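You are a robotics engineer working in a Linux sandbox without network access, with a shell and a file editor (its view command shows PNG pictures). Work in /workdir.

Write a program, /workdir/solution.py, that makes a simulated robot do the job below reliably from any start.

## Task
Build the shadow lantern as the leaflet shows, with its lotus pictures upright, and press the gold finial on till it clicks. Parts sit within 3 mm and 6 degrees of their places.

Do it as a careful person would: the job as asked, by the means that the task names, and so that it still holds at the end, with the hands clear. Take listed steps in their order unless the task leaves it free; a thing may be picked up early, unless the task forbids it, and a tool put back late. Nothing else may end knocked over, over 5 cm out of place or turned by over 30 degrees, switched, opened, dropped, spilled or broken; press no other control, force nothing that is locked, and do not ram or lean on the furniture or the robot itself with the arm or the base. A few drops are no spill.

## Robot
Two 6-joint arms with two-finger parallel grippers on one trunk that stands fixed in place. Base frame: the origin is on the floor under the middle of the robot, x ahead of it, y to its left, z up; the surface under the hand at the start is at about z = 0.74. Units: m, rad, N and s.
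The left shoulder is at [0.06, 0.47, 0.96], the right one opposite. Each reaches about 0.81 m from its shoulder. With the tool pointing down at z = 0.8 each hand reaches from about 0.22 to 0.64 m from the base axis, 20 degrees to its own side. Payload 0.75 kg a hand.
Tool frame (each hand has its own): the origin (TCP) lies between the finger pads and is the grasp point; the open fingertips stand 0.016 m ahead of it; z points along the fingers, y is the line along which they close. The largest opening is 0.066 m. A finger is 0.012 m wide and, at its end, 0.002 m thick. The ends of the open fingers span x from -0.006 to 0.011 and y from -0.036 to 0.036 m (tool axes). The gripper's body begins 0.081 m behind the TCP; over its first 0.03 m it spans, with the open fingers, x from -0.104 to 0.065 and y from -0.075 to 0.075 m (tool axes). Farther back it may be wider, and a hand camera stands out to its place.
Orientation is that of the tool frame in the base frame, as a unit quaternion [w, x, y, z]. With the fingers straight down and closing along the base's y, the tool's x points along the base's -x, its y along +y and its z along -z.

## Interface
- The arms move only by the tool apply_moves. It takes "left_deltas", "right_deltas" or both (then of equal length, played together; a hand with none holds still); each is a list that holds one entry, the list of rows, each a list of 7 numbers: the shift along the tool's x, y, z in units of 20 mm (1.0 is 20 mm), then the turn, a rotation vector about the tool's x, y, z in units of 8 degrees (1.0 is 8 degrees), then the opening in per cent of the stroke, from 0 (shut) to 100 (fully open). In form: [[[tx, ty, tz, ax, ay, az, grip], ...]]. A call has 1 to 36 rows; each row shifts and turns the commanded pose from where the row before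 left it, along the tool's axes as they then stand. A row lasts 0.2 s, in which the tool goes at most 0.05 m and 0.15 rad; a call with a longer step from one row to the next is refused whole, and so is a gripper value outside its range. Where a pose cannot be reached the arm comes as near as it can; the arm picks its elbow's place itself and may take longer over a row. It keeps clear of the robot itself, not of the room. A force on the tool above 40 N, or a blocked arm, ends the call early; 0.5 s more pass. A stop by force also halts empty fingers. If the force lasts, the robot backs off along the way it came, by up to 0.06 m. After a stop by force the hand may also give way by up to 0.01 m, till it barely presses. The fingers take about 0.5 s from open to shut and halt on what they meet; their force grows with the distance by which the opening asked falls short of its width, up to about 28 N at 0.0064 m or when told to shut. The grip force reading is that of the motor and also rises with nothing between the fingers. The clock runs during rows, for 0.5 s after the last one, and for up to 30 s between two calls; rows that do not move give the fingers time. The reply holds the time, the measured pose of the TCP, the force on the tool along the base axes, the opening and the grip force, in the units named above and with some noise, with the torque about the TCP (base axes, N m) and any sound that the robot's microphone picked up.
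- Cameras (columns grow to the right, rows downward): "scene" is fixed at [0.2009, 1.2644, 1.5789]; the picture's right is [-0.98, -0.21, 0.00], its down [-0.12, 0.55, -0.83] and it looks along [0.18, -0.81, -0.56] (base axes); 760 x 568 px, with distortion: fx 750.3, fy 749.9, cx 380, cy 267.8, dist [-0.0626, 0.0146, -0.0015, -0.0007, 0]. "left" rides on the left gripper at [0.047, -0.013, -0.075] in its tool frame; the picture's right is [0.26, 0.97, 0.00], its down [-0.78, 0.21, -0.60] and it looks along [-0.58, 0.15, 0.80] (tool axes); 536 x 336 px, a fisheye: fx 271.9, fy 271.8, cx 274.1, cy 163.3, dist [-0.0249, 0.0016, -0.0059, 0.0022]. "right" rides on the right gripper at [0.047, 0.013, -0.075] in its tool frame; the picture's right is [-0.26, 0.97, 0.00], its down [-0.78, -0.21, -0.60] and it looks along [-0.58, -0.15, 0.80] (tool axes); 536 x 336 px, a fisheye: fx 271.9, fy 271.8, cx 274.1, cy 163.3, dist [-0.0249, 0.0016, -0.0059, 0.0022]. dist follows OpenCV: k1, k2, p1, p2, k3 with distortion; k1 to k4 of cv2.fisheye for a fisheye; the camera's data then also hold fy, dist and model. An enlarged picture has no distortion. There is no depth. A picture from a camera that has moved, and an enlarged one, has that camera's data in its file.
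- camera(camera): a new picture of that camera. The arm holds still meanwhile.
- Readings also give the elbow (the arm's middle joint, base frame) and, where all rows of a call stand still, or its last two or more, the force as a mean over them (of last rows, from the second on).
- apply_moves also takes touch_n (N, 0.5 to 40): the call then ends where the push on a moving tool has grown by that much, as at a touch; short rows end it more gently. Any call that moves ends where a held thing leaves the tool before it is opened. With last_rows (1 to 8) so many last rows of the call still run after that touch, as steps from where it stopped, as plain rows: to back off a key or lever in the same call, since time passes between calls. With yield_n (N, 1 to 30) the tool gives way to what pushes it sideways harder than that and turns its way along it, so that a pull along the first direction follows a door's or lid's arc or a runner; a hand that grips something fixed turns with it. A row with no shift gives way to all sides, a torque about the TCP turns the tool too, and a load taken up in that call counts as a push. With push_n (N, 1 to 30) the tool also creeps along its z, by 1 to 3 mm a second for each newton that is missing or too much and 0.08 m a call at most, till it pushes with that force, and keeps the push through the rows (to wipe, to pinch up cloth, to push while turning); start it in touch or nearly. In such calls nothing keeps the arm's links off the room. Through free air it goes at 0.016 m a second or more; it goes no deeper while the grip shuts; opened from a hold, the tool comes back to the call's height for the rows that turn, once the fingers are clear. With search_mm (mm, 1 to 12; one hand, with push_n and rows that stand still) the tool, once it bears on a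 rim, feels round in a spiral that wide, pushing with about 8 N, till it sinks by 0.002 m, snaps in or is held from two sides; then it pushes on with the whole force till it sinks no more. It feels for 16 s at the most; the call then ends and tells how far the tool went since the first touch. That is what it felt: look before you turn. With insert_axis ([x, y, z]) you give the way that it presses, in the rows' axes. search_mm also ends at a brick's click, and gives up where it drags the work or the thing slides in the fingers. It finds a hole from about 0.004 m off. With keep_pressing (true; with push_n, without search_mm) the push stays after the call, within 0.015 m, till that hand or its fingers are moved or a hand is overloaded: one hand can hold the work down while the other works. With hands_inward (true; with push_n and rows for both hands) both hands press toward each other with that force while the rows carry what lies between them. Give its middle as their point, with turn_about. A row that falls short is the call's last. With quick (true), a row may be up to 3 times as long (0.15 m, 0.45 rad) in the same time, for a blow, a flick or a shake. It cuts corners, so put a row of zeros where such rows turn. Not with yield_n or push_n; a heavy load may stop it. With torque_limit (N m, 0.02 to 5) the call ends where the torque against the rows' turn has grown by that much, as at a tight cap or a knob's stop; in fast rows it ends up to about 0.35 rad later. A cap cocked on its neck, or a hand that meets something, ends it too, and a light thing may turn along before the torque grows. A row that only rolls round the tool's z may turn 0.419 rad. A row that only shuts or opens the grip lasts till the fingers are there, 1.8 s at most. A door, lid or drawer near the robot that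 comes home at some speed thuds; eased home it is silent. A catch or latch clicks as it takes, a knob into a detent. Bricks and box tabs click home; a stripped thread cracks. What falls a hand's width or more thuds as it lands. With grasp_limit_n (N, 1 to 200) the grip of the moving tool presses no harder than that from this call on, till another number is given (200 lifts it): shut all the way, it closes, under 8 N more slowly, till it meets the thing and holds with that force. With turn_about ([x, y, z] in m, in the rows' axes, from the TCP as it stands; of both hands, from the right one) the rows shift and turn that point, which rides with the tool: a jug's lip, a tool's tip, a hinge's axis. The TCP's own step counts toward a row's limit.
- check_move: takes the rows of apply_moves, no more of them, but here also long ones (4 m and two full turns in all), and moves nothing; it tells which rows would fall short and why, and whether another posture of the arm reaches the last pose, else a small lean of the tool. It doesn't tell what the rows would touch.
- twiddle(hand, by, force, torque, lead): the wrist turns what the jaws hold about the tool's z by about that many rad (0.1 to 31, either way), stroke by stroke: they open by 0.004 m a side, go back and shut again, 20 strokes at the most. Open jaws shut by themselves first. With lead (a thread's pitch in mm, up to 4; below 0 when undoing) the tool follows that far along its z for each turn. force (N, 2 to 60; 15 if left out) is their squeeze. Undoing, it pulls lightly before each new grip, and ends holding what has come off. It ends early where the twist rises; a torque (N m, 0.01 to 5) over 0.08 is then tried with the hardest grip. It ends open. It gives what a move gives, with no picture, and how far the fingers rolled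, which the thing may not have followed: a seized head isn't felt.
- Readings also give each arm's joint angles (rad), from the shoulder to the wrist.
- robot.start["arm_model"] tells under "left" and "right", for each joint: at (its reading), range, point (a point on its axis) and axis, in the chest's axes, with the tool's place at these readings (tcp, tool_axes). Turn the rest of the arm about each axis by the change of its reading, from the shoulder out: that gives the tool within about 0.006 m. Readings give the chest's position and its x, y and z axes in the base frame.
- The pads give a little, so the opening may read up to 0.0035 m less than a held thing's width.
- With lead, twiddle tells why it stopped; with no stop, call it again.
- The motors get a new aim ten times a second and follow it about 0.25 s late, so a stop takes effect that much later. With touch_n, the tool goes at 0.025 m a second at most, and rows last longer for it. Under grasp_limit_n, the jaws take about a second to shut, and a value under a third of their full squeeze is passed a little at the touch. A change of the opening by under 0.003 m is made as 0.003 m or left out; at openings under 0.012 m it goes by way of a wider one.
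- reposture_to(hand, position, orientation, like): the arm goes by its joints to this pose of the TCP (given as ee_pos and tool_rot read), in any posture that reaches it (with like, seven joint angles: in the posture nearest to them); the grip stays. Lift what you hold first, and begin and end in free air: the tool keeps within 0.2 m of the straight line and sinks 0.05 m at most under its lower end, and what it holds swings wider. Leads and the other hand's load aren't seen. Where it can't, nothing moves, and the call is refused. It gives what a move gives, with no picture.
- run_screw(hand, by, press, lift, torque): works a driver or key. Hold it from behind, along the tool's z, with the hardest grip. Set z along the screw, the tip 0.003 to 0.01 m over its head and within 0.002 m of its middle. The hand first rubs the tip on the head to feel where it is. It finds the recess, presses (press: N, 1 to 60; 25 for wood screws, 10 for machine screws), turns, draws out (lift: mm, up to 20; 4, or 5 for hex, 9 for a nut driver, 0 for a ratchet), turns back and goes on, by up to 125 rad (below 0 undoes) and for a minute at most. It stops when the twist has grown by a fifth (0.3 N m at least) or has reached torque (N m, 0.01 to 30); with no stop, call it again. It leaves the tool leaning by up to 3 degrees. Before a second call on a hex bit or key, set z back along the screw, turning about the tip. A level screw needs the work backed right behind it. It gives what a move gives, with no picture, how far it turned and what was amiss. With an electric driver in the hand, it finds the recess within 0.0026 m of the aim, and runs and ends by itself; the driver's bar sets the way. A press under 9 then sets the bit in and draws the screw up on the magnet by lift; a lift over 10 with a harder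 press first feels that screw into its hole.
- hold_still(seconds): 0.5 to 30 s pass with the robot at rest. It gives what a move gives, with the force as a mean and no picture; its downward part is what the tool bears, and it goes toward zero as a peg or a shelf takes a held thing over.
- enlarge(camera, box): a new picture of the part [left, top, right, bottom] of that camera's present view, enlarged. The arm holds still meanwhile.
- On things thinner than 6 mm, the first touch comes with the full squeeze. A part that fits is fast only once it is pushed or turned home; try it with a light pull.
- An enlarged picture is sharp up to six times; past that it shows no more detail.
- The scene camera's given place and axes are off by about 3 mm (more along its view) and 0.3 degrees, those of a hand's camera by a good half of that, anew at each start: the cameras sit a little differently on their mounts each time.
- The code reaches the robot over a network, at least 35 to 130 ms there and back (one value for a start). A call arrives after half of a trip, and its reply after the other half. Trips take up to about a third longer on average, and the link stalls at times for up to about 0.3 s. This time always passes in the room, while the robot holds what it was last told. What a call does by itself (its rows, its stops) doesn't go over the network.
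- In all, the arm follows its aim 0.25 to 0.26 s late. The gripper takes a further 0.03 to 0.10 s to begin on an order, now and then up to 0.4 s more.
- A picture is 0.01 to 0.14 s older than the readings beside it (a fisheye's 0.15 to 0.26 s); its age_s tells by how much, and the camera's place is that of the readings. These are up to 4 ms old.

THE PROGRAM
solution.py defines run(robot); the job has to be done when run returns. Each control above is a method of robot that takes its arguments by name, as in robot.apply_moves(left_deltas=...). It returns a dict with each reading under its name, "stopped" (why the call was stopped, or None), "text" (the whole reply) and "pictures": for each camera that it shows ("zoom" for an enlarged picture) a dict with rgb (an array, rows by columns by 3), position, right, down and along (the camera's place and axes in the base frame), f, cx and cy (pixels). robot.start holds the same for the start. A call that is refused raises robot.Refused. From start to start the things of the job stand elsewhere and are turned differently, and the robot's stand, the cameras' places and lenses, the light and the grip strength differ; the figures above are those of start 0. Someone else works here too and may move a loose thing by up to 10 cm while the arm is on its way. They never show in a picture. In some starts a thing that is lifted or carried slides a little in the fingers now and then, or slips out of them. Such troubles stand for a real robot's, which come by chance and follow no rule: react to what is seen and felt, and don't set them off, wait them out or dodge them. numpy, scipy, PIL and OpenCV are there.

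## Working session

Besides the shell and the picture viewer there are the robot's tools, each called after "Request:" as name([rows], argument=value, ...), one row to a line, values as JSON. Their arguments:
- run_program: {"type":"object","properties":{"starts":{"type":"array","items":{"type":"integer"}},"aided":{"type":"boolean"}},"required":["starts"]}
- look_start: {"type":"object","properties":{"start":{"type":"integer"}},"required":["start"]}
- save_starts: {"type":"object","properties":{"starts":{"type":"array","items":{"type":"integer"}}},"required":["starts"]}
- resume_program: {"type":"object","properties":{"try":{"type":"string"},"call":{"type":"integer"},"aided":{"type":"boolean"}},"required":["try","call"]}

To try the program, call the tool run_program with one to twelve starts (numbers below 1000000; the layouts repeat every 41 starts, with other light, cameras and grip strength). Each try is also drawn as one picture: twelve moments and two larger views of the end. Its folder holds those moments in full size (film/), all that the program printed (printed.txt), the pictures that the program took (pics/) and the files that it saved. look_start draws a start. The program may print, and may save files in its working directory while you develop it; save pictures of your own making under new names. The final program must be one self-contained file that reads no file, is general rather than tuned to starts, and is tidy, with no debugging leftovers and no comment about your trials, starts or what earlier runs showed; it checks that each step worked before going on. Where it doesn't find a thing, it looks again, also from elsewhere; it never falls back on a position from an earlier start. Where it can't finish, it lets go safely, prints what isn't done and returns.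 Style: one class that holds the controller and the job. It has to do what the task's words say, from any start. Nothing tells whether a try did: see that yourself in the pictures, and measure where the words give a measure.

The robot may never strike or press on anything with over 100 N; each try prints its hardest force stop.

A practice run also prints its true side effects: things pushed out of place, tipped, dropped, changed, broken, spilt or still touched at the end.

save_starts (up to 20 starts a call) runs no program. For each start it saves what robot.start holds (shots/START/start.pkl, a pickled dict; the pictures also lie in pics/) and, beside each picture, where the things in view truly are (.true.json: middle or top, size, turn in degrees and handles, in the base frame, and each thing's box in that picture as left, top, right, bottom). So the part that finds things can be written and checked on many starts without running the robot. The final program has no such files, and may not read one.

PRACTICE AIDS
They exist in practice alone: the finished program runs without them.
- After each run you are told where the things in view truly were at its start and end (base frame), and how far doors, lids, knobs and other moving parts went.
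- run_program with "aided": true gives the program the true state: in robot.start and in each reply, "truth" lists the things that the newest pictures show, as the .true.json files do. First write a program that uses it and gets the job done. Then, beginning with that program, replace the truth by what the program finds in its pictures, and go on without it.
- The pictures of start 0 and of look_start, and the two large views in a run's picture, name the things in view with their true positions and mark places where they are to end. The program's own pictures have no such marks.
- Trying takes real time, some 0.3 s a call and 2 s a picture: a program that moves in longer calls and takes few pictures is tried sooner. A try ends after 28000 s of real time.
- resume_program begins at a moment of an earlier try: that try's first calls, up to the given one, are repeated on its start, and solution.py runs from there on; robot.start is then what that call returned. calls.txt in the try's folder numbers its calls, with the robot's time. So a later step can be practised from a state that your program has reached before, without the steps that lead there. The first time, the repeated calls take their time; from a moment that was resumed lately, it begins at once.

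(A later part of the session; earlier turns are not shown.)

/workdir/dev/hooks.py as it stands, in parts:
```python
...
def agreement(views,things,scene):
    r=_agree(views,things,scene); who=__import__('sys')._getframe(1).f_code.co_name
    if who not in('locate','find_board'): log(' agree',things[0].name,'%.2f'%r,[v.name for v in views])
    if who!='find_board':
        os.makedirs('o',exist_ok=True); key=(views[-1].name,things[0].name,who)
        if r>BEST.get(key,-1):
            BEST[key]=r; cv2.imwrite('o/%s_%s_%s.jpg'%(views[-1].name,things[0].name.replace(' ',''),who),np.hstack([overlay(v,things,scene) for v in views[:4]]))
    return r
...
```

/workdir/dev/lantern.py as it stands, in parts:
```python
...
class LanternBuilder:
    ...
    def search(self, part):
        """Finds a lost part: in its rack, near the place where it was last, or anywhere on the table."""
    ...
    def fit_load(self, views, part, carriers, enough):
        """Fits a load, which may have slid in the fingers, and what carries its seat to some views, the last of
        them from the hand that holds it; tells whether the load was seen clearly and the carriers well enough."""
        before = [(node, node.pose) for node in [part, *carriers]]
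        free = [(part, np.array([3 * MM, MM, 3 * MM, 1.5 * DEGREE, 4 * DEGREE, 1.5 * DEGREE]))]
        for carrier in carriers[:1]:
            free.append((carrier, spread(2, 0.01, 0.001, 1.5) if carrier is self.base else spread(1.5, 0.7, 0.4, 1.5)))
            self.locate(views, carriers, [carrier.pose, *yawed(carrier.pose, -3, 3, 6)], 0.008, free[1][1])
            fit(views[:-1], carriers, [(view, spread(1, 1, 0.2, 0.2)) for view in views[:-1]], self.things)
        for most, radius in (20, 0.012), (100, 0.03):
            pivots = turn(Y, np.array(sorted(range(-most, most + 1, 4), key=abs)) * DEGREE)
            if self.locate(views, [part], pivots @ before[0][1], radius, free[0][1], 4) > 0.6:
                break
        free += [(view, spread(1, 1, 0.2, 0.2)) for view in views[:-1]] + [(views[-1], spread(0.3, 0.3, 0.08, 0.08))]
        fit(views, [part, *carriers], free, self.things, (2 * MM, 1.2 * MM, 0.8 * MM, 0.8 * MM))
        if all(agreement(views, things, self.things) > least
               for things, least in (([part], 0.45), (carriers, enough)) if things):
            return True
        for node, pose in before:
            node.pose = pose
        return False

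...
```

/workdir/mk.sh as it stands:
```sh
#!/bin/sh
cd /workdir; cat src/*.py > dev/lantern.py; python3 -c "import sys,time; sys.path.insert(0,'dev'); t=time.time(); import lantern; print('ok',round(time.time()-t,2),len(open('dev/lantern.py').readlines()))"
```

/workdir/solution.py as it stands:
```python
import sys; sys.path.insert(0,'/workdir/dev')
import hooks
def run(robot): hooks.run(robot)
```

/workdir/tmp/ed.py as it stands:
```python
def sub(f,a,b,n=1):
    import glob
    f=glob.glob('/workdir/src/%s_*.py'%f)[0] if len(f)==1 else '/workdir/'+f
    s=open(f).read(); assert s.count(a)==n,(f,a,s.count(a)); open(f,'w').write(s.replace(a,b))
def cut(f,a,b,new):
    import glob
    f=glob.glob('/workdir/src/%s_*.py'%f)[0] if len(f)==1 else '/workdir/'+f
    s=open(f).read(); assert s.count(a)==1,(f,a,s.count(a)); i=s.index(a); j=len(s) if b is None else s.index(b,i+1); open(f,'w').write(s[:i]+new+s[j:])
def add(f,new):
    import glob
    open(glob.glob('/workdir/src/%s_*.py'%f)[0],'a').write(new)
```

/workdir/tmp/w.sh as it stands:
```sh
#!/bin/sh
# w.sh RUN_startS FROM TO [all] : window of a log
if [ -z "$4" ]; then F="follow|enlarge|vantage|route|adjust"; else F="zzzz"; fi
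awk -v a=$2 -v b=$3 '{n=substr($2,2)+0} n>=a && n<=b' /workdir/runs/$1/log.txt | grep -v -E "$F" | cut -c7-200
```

View /workdir/tmp/m.png

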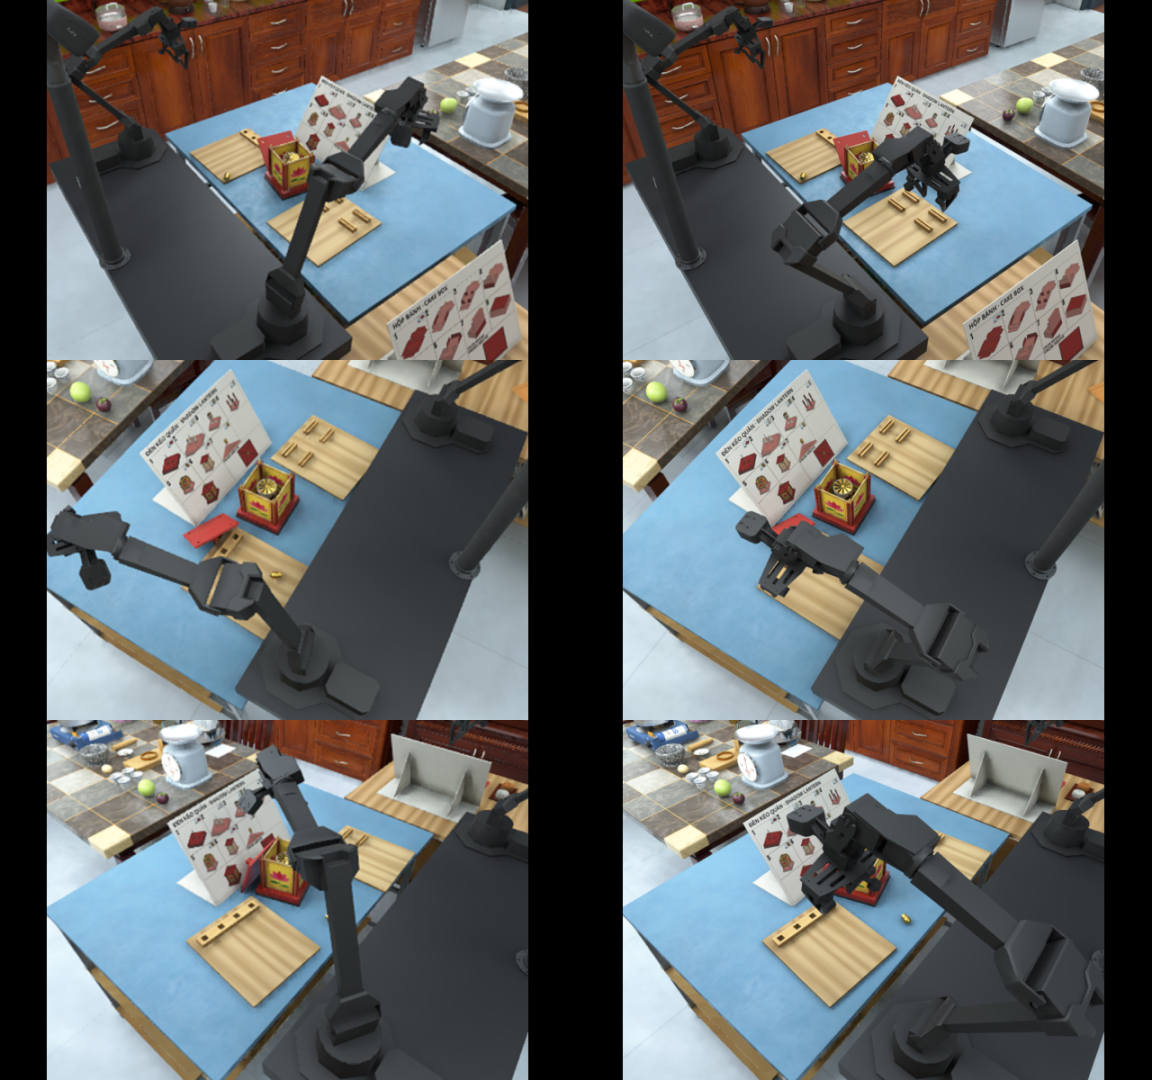

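```bash
cd /workdir && ls -d runs/*_start* | wc -l; for d in runs/*_start*; do n=$(grep -c "slipped out" $d/printed.txt 2>/dev/null); k=$(grep -c DROP $d/log.txt 2>/dev/null); if [ "${n:-0}" -gt "${k:-0}" ]; then echo $d $n $k $(grep -h "slipped out" $d/printed.txt | cut -c1-90); fi; done; echo; grep -l "lantern is built" runs/*/printed.txt | wc -l; cat runs/04[129]_*/printed.txt runs/050*/printed.txt | grep -v built | sed 's/[0-9]//g' | sort | uniq -c | sort -rn
```

```text
144
runs/041_start39 1 0 Trying again, since the left arm was halted: the roof 1 has slipped out.
runs/042_start410 1 Trying again, since the left arm was halted: the roof 1 has slipped out.

68
     13 Trying again, since the left arm was halted: the roof  has slipped out.
      4 Trying again, since the tea light  was not seen clearly.
      4 Giving up, since not everything was found on the table.
      3 Trying again, since the tea light  has been moved.
      3 Not in place: roof, finial.
      2 Trying again, since the roof  was not seen clearly.
      1 Trying again, since the tea light  does not go into its place.
      1 Trying again, since the right hand has met something.
      1 Trying again, since the right arm was halted: it has not followed its command.
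      1 Not in place: tea light, tea light, drum, post, post, post, post, panel, panel, panel, panel, roof, finial.
```

```bash
cd /workdir && python3 - <<'E'
import glob,re,numpy as np
for f in sorted(glob.glob('runs/04[19]_start*/log.txt')+glob.glob('runs/050_start*/log.txt')):
    prev=None; out=[]
    for l in open(f):
        m=re.search(r'grip (\w+) (.*?) -> None w ([\d.]+) \[(.*?)\] ax\[(.*?)\]',l)
        if m: prev=(m.group(2),np.array((m.group(4)+' '+m.group(5)).split(),float),0)
        m=re.search(r'sight_load .* -> True inhand \[(.*?)\] ax\[(.*?)\]',l)
        if m and prev:
            v=np.array((m.group(1)+' '+m.group(2)).split(),float); d=v-prev[1]
            if np.abs(d[3:]).max()>3.5 or (np.abs(d[[0,2]]).max()>5 ): out.append('%s/%d %s'%(prev[0],prev[2],np.round(d[[0,2,3]]).astype(int).tolist()))
            prev=(prev[0],v,prev[2]+1)
    print(f.split('/')[1],out)
E
```

```text
041_start30 []
041_start31 ['panel 2/2 [-11, 6, 3]']
041_start32 ['panel 1/0 [-7, 0, 0]']
041_start33 []
041_start34 []
041_start35 []
041_start36 ['panel 4/0 [-10, 2, 3]']
041_start37 []
041_start38 []
041_start39 ['panel 3/0 [-3, 8, 2]', 'panel 1/0 [-6, 3, 0]', 'panel 2/2 [-8, 0, 4]']
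041_start40 ['panel 1/2 [-9, 8, 0]']
049_start15 ['panel 4/2 [7, -6, -1]', 'panel 1/0 [6, -3, -3]', 'roof 1/4 [2, 6, 0]']
049_start414 []
049_start511 ['panel 3/2 [-6, 5, 1]']
049_start535 []
049_start539 []
049_start542 []
049_start547 []
049_start554 ['drum 1/0 [6, 12, 0]', 'post 2/0 [5, 0, -2]', 'post 3/0 [0, 11, 0]', 'panel 2/1 [-13, 19, 9]']
049_start560 []
049_start563 []
049_start597 []
049_start601 []
050_start252 []
050_start253 []
050_start254 []
050_start255 ['panel 2/2 [8, 7, 0]']
050_start256 ['panel 3/2 [6, -2, -2]']
050_start257 ['panel 2/2 [-10, -2, 3]']
050_start258 []
050_start259 []
050_start260 []
050_start261 ['panel 2/2 [-5, 4, 0]']
050_start263 ['panel 1/0 [7, -8, -1]', 'panel 2/2 [6, -5, -4]']
```

```bash
cd /workdir && for s in 256 259 263 261; do echo == $s; n=$(grep -m1 "PRINT Trying" runs/050_start$s/log.txt | awk '{print substr($2,2)}'); bash tmp/w.sh 050_start$s $((n-($s==256?95:14))) $((n+12)) | grep -v -E "agree|list5|list1" | cut -c1-190 | tail -$(( $s==256?60:16 )); done
```

```text
== 256
#184   sight_load left tea light -> True inhand [ 9.9 -0.1 35.2] ax[-15.7  -0.4] rel [ 2.7 -0.5 38.7] ax[-0.9  0.1] base [458.7 172.6 740. ]  yaw -91.04 mine-true [-2.3  3.3  0.7] tilt 1 cpu
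#186   settle left T[457.8 145.5 809.1] -> None miss [-0.6 -0.3  0.4] 
#188    wiggle left -> None push 0.8 
#189   lower left T[457.8 145.5 795.1] -> True  
#191    locate [v69,v70] [base] -> 0.915  
#191    locate [v69,v70] [tea light 2] -> 0.429  
#191    locate [v69,v70] [tea light 2] -> 0.429  cpu 0.7
#191   sight_load left tea light -> False inhand [ 9.9 -0.1 35.2] ax[-15.7  -0.4] rel [ 0.5  0.8 10. ] ax[-0.1 -0.2] base [458.7 172.6 740. ]  yaw -91.04 mine-true [-2.1  3.2 -0. ] tilt 1 cp
#196    locate [v71,v72,v73] [base] -> 0.814  
#196    locate [v71,v72,v73] [tea light 2] -> 0.392  cpu 0.6
#196    locate [v71,v72,v73] [tea light 2] -> 0.392  cpu 1.0
#196   sight_load left tea light -> False inhand [ 9.9 -0.1 35.2] ax[-15.7  -0.4] rel [-0.  -0.4  8.4] ax[ 0.1 -0. ] base [458.7 172.6 740. ]  yaw -91.04 mine-true [-2.2  3.6  0.4] tilt 1 cp
#202    locate [v74,v75,v76] [base] -> 0.979  
#202    locate [v74,v75,v76] [tea light 2] -> 0.744  cpu 0.7
#202   sight_load left tea light -> True inhand [ 9.8 -0.1 35.2] ax[-15.7  -0.4] rel [ 2.6  1.8 38.4] ax[ 0.2 -0. ] base [457.9 173.5 740. ]  yaw -91.15 mine-true [-1.9  3.8  0.4] tilt 1 cpu
#205   settle left T[457.  146.4 809.1] -> None miss [ 0.1 -0.2 -0.2] 
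#207   lower left T[457.  146.4 795.1] -> True  
#209    locate [v77,v78] [base] -> 0.843  
#209    locate [v77,v78] [tea light 2] -> 0.385  
#209    locate [v77,v78] [tea light 2] -> 0.385  cpu 0.7
#209   sight_load left tea light -> False inhand [ 9.8 -0.1 35.2] ax[-15.7  -0.4] rel [-0.1 -1.1 12.1] ax[0.1 0.2] base [457.9 173.5 740. ]  yaw -91.15 mine-true [-1.7  3.6  0.1] tilt 0 cpu 
#214    locate [v79,v80,v81] [base] -> 0.859  
#214    locate [v79,v80,v81] [tea light 2] -> 0.354  cpu 0.6
#214    locate [v79,v80,v81] [tea light 2] -> 0.354  cpu 1.1
#214   sight_load left tea light -> False inhand [ 9.8 -0.1 35.2] ax[-15.7  -0.4] rel [-0.8 -1.4 10.4] ax[0.3 0.1] base [457.9 173.5 740. ]  yaw -91.15 mine-true [-2.   3.2  0.4] tilt 1 cpu 
#220    locate [v82,v83,v84] [base] -> 0.965  
#220    locate [v82,v83,v84] [tea light 2] -> 0.742  cpu 0.7
#220   sight_load left tea light -> True inhand [ 9.9 -0.1 35.1] ax[-15.6  -0.4] rel [ 2.3 -0.2 38.3] ax[-0.3 -0.1] base [457. 174. 740.] ax[ yaw -91.46 mine-true [-2.   3.9  0.3] tilt 1 cpu
#224   settle left T[456. 147. 809.] -> None miss [-0.3 -0.3 -1.4] 
#227   lower left T[456. 147. 795.] -> True  
#229    locate [v85,v86] [base] -> 0.876  
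#229    locate [v85,v86] [tea light 2] -> 0.371  
#229    locate [v85,v86] [tea light 2] -> 0.371  cpu 0.7
#229   sight_load left tea light -> False inhand [ 9.9 -0.1 35.1] ax[-15.6  -0.4] rel [ 0.4 -1.1 10.4] ax[-0. -0.] base [457. 174. 740.] ax[ yaw -91.46 mine-true [-1.7  3.7  0.4] tilt 1 cpu 
#234    locate [v87,v88,v89] [base] -> 0.889  
#234    locate [v87,v88,v89] [tea light 2] -> 0.378  cpu 0.6
#234    locate [v87,v88,v89] [tea light 2] -> 0.378  cpu 1.1
#234   sight_load left tea light -> False inhand [ 9.9 -0.1 35.1] ax[-15.6  -0.4] rel [-0.3 -1.2  8.7] ax[0.1 0. ] base [457. 174. 740.] ax[ yaw -91.46 mine-true [-1.8  3.3 -0.3] tilt 1 cpu 
#240    locate [v90,v91,v92] [base] -> 0.968  
#240    locate [v90,v91,v92] [tea light 2] -> 0.681  cpu 0.6
#240   sight_load left tea light -> True inhand [ 9.8 -0.1 35.1] ax[-15.5  -0.3] rel [ 1.4  1.4 38. ] ax[ 0.1 -0.2] base [455.8 174.7 740. ]  yaw -91.63 mine-true [-2.8  3.2  0. ] tilt 1 cpu
#242   settle left T[454.7 147.8 809. ] -> None miss [0.1 0.7 1.7] 
#245   lower left T[454.7 147.8 795. ] -> True  
#247    locate [v93,v94] [base] -> 0.898  
#247    locate [v93,v94] [tea light 2] -> 0.411  
#247    locate [v93,v94] [tea light 2] -> 0.411  cpu 0.7
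#247   sight_load left tea light -> False inhand [ 9.8 -0.1 35.1] ax[-15.5  -0.3] rel [ 1.1  0.3 10. ] ax[-0.2 -0.5] base [455.8 174.7 740. ]  yaw -91.63 mine-true [-2.   3.7  0. ] tilt 1 cp
#252    locate [v95,v96,v97] [base] -> 0.788  
#252    locate [v95,v96,v97] [tea light 2] -> 0.345  cpu 0.6
#252    locate [v95,v96,v97] [tea light 2] -> 0.345  cpu 0.9
#252   sight_load left tea light -> False inhand [ 9.8 -0.1 35.1] ax[-15.5  -0.3] rel [-0.1 -1.   7.5] ax[ 0.1 -0.2] base [455.8 174.7 740. ]  yaw -91.63 mine-true [-2.1  3.9  0.5] tilt 1 cp
#252  ! place RuntimeError the tea light 2 does not go into its place
#252  PRINT Trying again, since the tea light 2 does not go into its place.
#252  > recover
#254    MOVED lantern base [-4.  2.  0.] -1.0
#261    locate [v98,v99] [base] -> 0.889  
#261    locate [v98,v99] [base] -> 0.889  
#261   relocate base -> None [454.2 175.4 740. ] ax[0. 0.] yaw -91.7 cpu 0.7
#261  plan tea light 2 tea light -> rec cost 1.8 left tea light tool z [-0.05, 0.27, -0.96] 
#261  > place left rec
== 259
#97   examine finial 1 list25 -> True [289.1 217.7 759.9] ax[39.7 41.3] mine-true [-4.1 -1.  -1.2] tilt 90 cpu 1.4
#97  CHECKPOINT 
#97  take_stock -> None  cpu 20.2
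#97  > install tea light
#102   locate [v48,v49] [tea light 2] -> 0.984  
#102  is_screened tea light 2 panel board -> False  
#102  > pick tea light 2 tea light
#102   plan tea light 2 tea light -> rec cost 2.0 right tea light tool z [0.31, 0.39, -0.87] 
#107    locate [v50] [tea light 2] -> 0  
#107   still_there right tea light 2 -> False  
#107  ! pick RuntimeError the tea light 2 has been moved
#107  PRINT Trying again, since the tea light 2 has been moved.
#107  > recover
#116    locate [v51,v52] [base] -> 0.957  
#116    locate [v51,v52] [base] -> 0.957  
#116   relocate base -> None [489.6  72.3 740. ] ax[ 0. -0.] yaw -99.0 cpu 0.7
== 263
#131  check_seat tea light 2 tea light -> True TRUEREL[-26.9   0.6  32. ] mine-true [ 4.2  1.2 -1. ] tilt 0 
#131 CHECKPOINT 
#131 install -> None  cpu 6.5
#131 > install tea light
#137   locate [v58,v59] [tea light 1] -> 0.955  
#137  is_screened tea light 1 panel board -> False  
#137  > pick tea light 1 tea light
#137   plan tea light 1 tea light -> rec cost 6.7 right stand tool z [-0.0, 0.0, -1.0] cpu 3.1
#141    locate [v60] [tea light 1] -> 0  
#141   still_there right tea light 1 -> False  
#141  ! pick RuntimeError the tea light 1 has been moved
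#141  PRINT Trying again, since the tea light 1 has been moved.
#141  > recover
#150    locate [v61,v62] [base,tea light 2] -> 0.837  cpu 0.5
#150    locate [v61,v62] [base,tea light 2] -> 0.837  
#150   relocate base -> None [452.9 -42.  740. ] ax[0. 0.] yaw -65.9 cpu 1.0
== 261
#107   settle right T[ 354.7 -389.4  763.6] -> None miss [ 0.7 -0.5  0.6] 
#109   grip right tea light 1 -> None w 28.3 [28.  -1.5 16.7] ax[-55.4  -0.2] 
#111  plan tea light 1 tea light -> rec cost 4.2 right tea light tool z [0.81, 0.53, -0.26] 
#111  > place right rec
#114      MOVED lantern base [29.  8.  0.] -1.0
#118    locate [v51,v52,v53] [base] -> 0.326  
#118    locate [v51,v52,v53] [tea light 1] -> 0.608  cpu 0.7
#118   sight_load right tea light -> False inhand [28.  -1.5 16.7] ax[-55.4  -0.2] rel [-3.  -0.1 41.2] ax[ 0.2 -0.3] base [502.7  89.4 740. ]  yaw -71.72 mine-true [ 2.   1.5 -0.8] tilt 1 c
#118  ! place RuntimeError the tea light 1 was not seen clearly
#118  PRINT Trying again, since the tea light 1 was not seen clearly.
#118  > recover
#127    locate [v54,v55] [base] -> 0.93  
#127    locate [v54,v55] [base] -> 0.93  
#127   relocate base -> None [531.7  97.  740. ] ax[0. 0.] yaw -72.2 cpu 0.7
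#127  plan tea light 1 tea light -> rec cost 5.7 right stand tool z [-0.13, -0.22, -0.97] cpu 0.9
#127  > place right rec
```

```bash
cd /workdir && python3 - <<'E'
import glob,re
for f in sorted(glob.glob('runs/050_start*/log.txt')):
    r=[l.split('->')[1].split()[0][0] for l in open(f) if re.search(r'sight_load \w+ roof',l)]
    print(f.split('/')[1],''.join(r))
E
sed -n 1,179p src/a_geometry.py
```

```text
050_start252 TT
050_start253 TT
050_start254 TT
050_start255 TFT
050_start256 TT
050_start257 TT
050_start258 TT
050_start259 
050_start260 
050_start261 
050_start263 TT
"""Builds the shadow lantern with two arms, guided by the two hand cameras.

The arms are first calibrated on pictures of the lantern base and the table is surveyed. Each part is then
found by fitting a model to its edges, picked up, passed on where one grasp cannot do both ends of the trip,
lined up over its seat while the other hand watches, lowered, and checked.
"""
import re
from functools import lru_cache, partial
from itertools import product
from types import SimpleNamespace as Record

import cv2
import numpy as np
from scipy.optimize import least_squares
from scipy.sparse.csgraph import dijkstra
from scipy.spatial import ConvexHull
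from scipy.spatial.transform import Rotation

MM = 0.001
DEGREE = np.pi / 180
X, Y, Z = range(3)
RED, WOOD, WHITE, GOLD, DARK = range(5)
TABLE = 0.74
LAYER = TABLE + 0.065
OPEN = 66


# Poses: 4 x 4 matrices, singly or in batches.

def shift(x=0.0, y=0.0, z=0.0):
    x, y, z = np.broadcast_arrays(x, y, z)
    pose = np.tile(np.eye(4), x.shape + (1, 1))
    pose[..., X, 3], pose[..., Y, 3], pose[..., Z, 3] = x, y, z
    return pose


def turn(axis, angle):
    i, j = (axis + 1) % 3, (axis + 2) % 3
    pose = np.tile(np.eye(4), np.shape(angle) + (1, 1))
    pose[..., i, i] = pose[..., j, j] = np.cos(angle)
    pose[..., j, i] = np.sin(angle)
    pose[..., i, j] = -np.sin(angle)
    return pose


def inverse(pose):
    result = pose.copy()
    result[..., :3, :3] = np.swapaxes(pose[..., :3, :3], -1, -2)
    result[..., :3, 3:] = -result[..., :3, :3] @ pose[..., :3, 3:]
    return result


def apply(pose, points):
    return np.atleast_2d(points) @ np.swapaxes(pose[..., :3, :3], -1, -2) + pose[..., None, :3, 3]


def nudged(pose, change):
    """The pose shifted by change[:3] and turned about its own origin by the rotation vector change[3:]."""
    result = pose.copy()
    result[:3, :3] = Rotation.from_rotvec(change[3:]).as_matrix() @ pose[:3, :3]
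    result[:3, 3] += change[:3]
    return result


def difference(pose, other):
    """The change that nudges other onto pose."""
    rotation = Rotation.from_matrix(pose[..., :3, :3] @ np.swapaxes(other[..., :3, :3], -1, -2))
    return np.concatenate([pose[..., :3, 3] - other[..., :3, 3], rotation.as_rotvec()], axis=-1)


def length(vectors):
    return np.linalg.norm(vectors, axis=-1)


def ramp(values, zero, one):
    return np.clip((values - zero) / (one - zero), 0, 1)


def disc(radius, step):
    """Level shifts on a grid, within a radius."""
    line = np.arange(-round(radius / step), round(radius / step) + 1) * step
    shifts = np.array(list(product(line, line, [0])))
    return shifts[length(shifts) <= radius + 1e-9]


# Shapes: unions of convex solids, given in millimetres.

def block(width, depth, bottom, top, x=0, y=0):
    return np.array(list(product((x - width / 2, x + width / 2), (y - depth / 2, y + depth / 2), (bottom, top))))


def circle(radius, z, x=0, y=0, sides=24):
    angles = (np.arange(sides) + 0.5) * 2 * np.pi / sides
    return np.column_stack([x + radius * np.cos(angles), y + radius * np.sin(angles), np.full(sides, z)])


def lathe(*profile, sides=24):
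    return np.vstack([circle(radius, z, sides=sides) for radius, z in profile])


def square(*profile):
    return np.vstack([block(width, width, z, z)[::2] for width, z in profile])


def solid(corners, colour=None, spacing=6):
    """A convex solid with its faces, its edges (matched in pictures if it has a colour) and points on them."""
    corners = np.asarray(corners, float) * MM
    hull = ConvexHull(corners)
    normals = hull.equations[:, :3]
    edges = np.array([[corners[face[k - 1]], corners[face[k - 2]], normals[i], normals[j], normals[i] + normals[j]]
                      for i, face in enumerate(hull.simplices) for k, j in enumerate(hull.neighbors[i])
                      if j > i and normals[i] @ normals[j] < 1 - 1e-6])
    points = np.vstack([np.linspace(a, b, int(length(b - a) / (spacing * MM)) + 2) for a, b in edges[:, :2]])
    points = points[np.unique(np.round(points / (2 * MM)), axis=0, return_index=True)[1]]
    return bounded(Record(planes=np.unique(hull.equations.round(6), axis=0), edges=edges, points=points,
                          corners=corners[hull.vertices], colour=colour))


def bounded(item):
    item.low, item.high = item.corners.min(0), item.corners.max(0)
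    item.centre = (item.low + item.high) / 2
    item.radius = length(item.corners - item.centre).max()
    return item


def rim(points, sunk):
    """The edges round an opening, whose points run anticlockwise as seen from outside. If it shows a sunken patch,
    that patch's border is only drawn where the opening's wall is out of sight."""
    ends = np.array(points) * MM, np.roll(points, 1, axis=0) * MM
    sides = (ends[0] - ends[1]) / length(ends[0] - ends[1])[:, None]
    normals = np.cross(np.roll(sides, 1, axis=0), sides)
    normals /= length(normals)[:, None]
    inward = np.cross(normals, sides)
    return np.stack([*ends, normals, *((0.4 * normals - inward, -inward) if sunk else (normals, inward))], axis=1)


def model(*solids, holes=(), marks=()):
    """A shape made of solids; holes are the rims of openings in its red faces, marks those of golden patches."""
    groups = [(item.edges, item.colour, False) for item in solids if item.colour is not None]
    groups += [(rim(points, False), RED, True) for points in holes]
    groups += [(rim(points, True), GOLD, True) for points in marks]
    return bounded(Record(solids=solids, corners=np.vstack([item.corners for item in solids]),
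                          edges=np.reshape([edge for edges, _, _ in groups for edge in edges], (-1, 5, 3)),
                          colours=np.array([colour for edges, colour, _ in groups for _ in edges], int),
                          rims=np.array([is_rim for edges, _, is_rim in groups for _ in edges], bool)))


def body(name, shape, pose=np.eye(4), parent=None):
    return Record(name=name, shape=shape, pose=pose, parent=parent)


def world(node, view=None):
    """The pose of a node in the base frame; with a view, as the hands stood when that was taken."""
    if node.parent is not None:
        return world(node.parent, view) @ node.pose
    return view.hands.get(node.name, node.pose) if view else node.pose


def rides_on(node, carrier):
    return node is carrier or (node.parent is not None and rides_on(node.parent, carrier))


def attach(node, parent):
    node.pose = world(node) if parent is None else inverse(world(parent)) @ world(node)
    node.parent = parent


CORNERS = [(55, 55), (55, -55), (-55, -55), (-55, 55)]
BASE = model(solid(block(155.4, 155.4, 0, 7.5), DARK), solid(block(147.8, 147.8, 7.5, 27.3), RED),
             solid(lathe((2, 27.3), (2, 118), sides=4)),
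             holes=[circle(15.8, 27.3, x) for x in (-27, 27)] + [circle(11.9, 27.3, *xy, 4) for xy in CORNERS])
LIGHT = model(solid(lathe((14, 0), (15, 1), (15, 32.5), (14, 33.5)), WHITE),
              solid(lathe((2.6, 33.5), (4.3, 38), (0.8, 47), sides=12), GOLD))
DRUM = model(solid(lathe((29, 0), (29, 56)), WHITE), marks=[circle(28.1, 56)])
POST = model(solid(square((13.3, 0), (16, 1.4), (16, 138.6), (13.3, 140)), RED),
             solid(lathe((3.65, 140), (3.65, 149), (1.2, 155), sides=12), WOOD))
PANEL = model(solid(block(100.5, 3.6, 0, 118.3), WOOD),
              marks=[[(side * x, side * 1.8, z) for x, z in ((43.2, 7), (-43.2, 7), (-43.2, 111.3), (43.2, 111.3))]
                     for side in (-1, 1)])
```

```bash
cd /workdir && python3 - <<'E'
import cv2,numpy as np
fs=['runs/050_start256/o/v%d_tealight2_locate.jpg'%i for i in (73,81,97)]
ims=[cv2.imread(f) for f in fs]
im=np.vstack(ims)
s=min(1,1500/max(im.shape[:2]))
cv2.imwrite('tmp/m.png',cv2.resize(im,None,fx=s,fy=s,interpolation=cv2.INTER_AREA))
E
```

```text
(no output)
```

View /workdir/tmp/m.png

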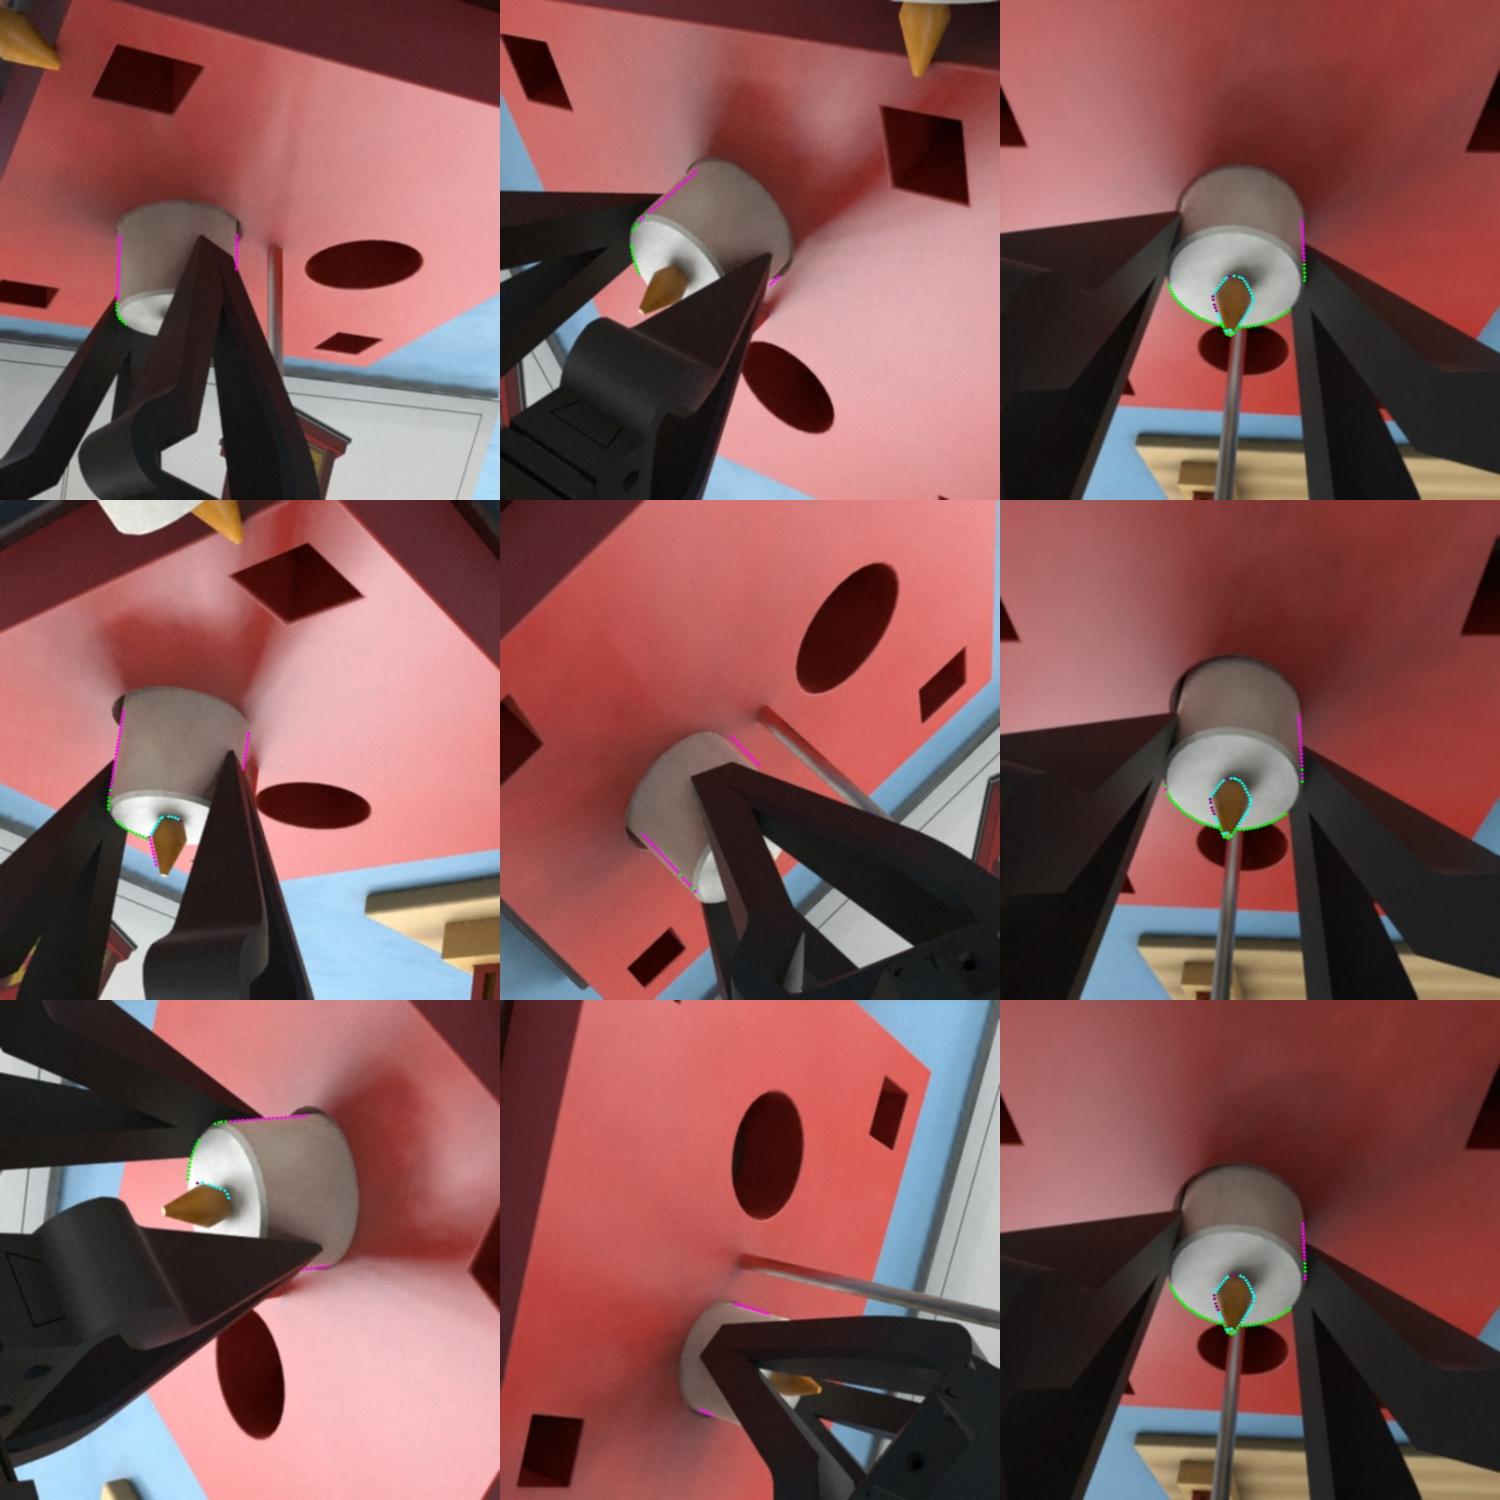

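```bash
cd /workdir/tmp && cat > e25.py <<'E'
from ed import *
sub('g','tells whether the load was seen clearly and the carriers well enough."""','tells whether they were seen clearly enough."""')
sub('g','''        if all(agreement(views, things, self.things) > least
               for things, least in (([part], 0.45), (carriers, enough)) if things):
''','''        if all(agreement(views, things, self.things) > enough for things in ([part], carriers) if things):
''')
E
python3 e25.py && cd .. && ./mk.sh && python3 - <<'E'
import glob,re,collections,numpy as np
S=collections.defaultdict(list)
for f in sorted(glob.glob('runs/04[19]_start*/log.txt')+glob.glob('runs/050_start*/log.txt')):
    last=[]
    for l in open(f):
        m=re.search(r' locate \[?(.*?)\]? (\[.*\]|list\d+) -> ([\d.e-]+)',l)
        if m: last.append(float(m.group(3))); continue
        m=re.search(r' (check_seat|examine|still_there \w+|relocate|find_board|find_leaflet) (.*?) -> (\w+)',l)
        if m and last:
            k=m.group(1).split()[0]; name=re.sub(r'\d.*','',m.group(2)).strip() if k not in('find_board','find_leaflet') else ''
            S[k,name].append((max(last) if k=='find_board' else last[-1],m.group(3),len(last),f.split('/')[1]))
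        if re.search(r' (check_seat|examine|still_there|relocate|find_board|find_leaflet|sight_load|adjust|gather)',l): last=[]
for k,v in sorted(S.items()):
    ok=[x[0] for x in v if x[1]!='False']; bad=sorted(round(x[0],2) for x in v if x[1]=='False')
    print(k,len(ok),np.percentile(ok,[0,5,25,50]).round(2),'second looks',sum(x[2]>1 for x in v),'bad',bad[-6:],len(bad))
E
```

```text
ok 0.84 1804
('check_seat', 'drum') 34 [0.65 0.7  0.74 0.76] second looks 9 bad [] 0
('check_seat', 'finial') 31 [0.68 0.71 0.74 0.76] second looks 7 bad [] 0
('check_seat', 'panel') 136 [0.59 0.72 0.82 0.91] second looks 12 bad [0.91] 1
('check_seat', 'post') 272 [0.64 0.74 0.82 0.86] second looks 62 bad [] 0
('check_seat', 'roof') 31 [0.7  0.75 0.8  0.84] second looks 1 bad [0.3] 1
('check_seat', 'tea light') 68 [0.71 0.76 0.8  0.83] second looks 4 bad [] 0
('examine', 'drum') 68 [0.67 0.72 0.78 0.84] second looks 1 bad [0.01, 0.2, 0.23] 3
('examine', 'finial') 74 [0.78 0.84 0.9  0.95] second looks 0 bad [0.0, 0.14] 2
('examine', 'panel') 141 [0.66 0.74 0.84 0.88] second looks 4 bad [] 0
('examine', 'post') 136 [0.67 0.71 0.77 0.85] second looks 1 bad [] 0
('examine', 'roof') 77 [0.78 0.8  0.89 0.96] second looks 10 bad [0.28, 0.3, 0.33, 0.38, 0.38, 0.41] 19
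('examine', 'tea light') 162 [0.76 0.82 0.94 0.97] second looks 1 bad [0.0, 0.0, 0.0] 3
('find_board', '') 69 [0.44 0.6  0.68 0.75] second looks 61 bad [] 0
('find_leaflet', '') 35 [0.12 0.61 0.8  0.89] second looks 35 bad [] 0
('relocate', 'base') 23 [0.37 0.44 0.66 0.76] second looks 23 bad [] 0
('relocate', 'panel board') 4 [0.5  0.51 0.53 0.57] second looks 4 bad [] 0
('still_there', 'drum') 34 [0.29 0.6  0.77 0.84] second looks 0 bad [] 0
('still_there', 'finial') 40 [0.72 0.78 0.91 0.97] second looks 0 bad [] 0
('still_there', 'panel') 131 [0.65 0.68 0.81 0.87] second looks 0 bad [] 0
('still_there', 'post') 136 [0.42 0.57 0.68 0.75] second looks 0 bad [] 0
('still_there', 'roof') 41 [0.86 0.96 0.99 1.  ] second looks 0 bad [] 0
('still_there', 'tea light') 91 [0.67 0.83 0.96 0.99] second looks 0 bad [0.0, 0.0, 0.0] 3
```

```bash
cd /workdir && cp dev/lantern.py solution.py && cp solution.py tmp/solution_051.py && rm -rf tmp/src_051 && cp -r src tmp/src_051 && python3 -m py_compile solution.py && grep -n -E "open\(|pickle|truth|import " solution.py; grep -c "^class " solution.py; ls runs shots | grep -E "7[0-9][0-9]" | head; python3 -c "print([(s,s%41) for s in (703,707,712,716,719,722,726,729,731,734,736,738)])"
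```

```text
7:import re
8:from functools import lru_cache, partial
9:from itertools import product
10:from types import SimpleNamespace as Record
12:import cv2
13:import numpy as np
14:from scipy.optimize import least_squares
15:from scipy.sparse.csgraph import dijkstra
16:from scipy.spatial import ConvexHull
17:from scipy.spatial.transform import Rotation
1
[(703, 6), (707, 10), (712, 15), (716, 19), (719, 22), (722, 25), (726, 29), (729, 32), (731, 34), (734, 37), (736, 39), (738, 0)]
```

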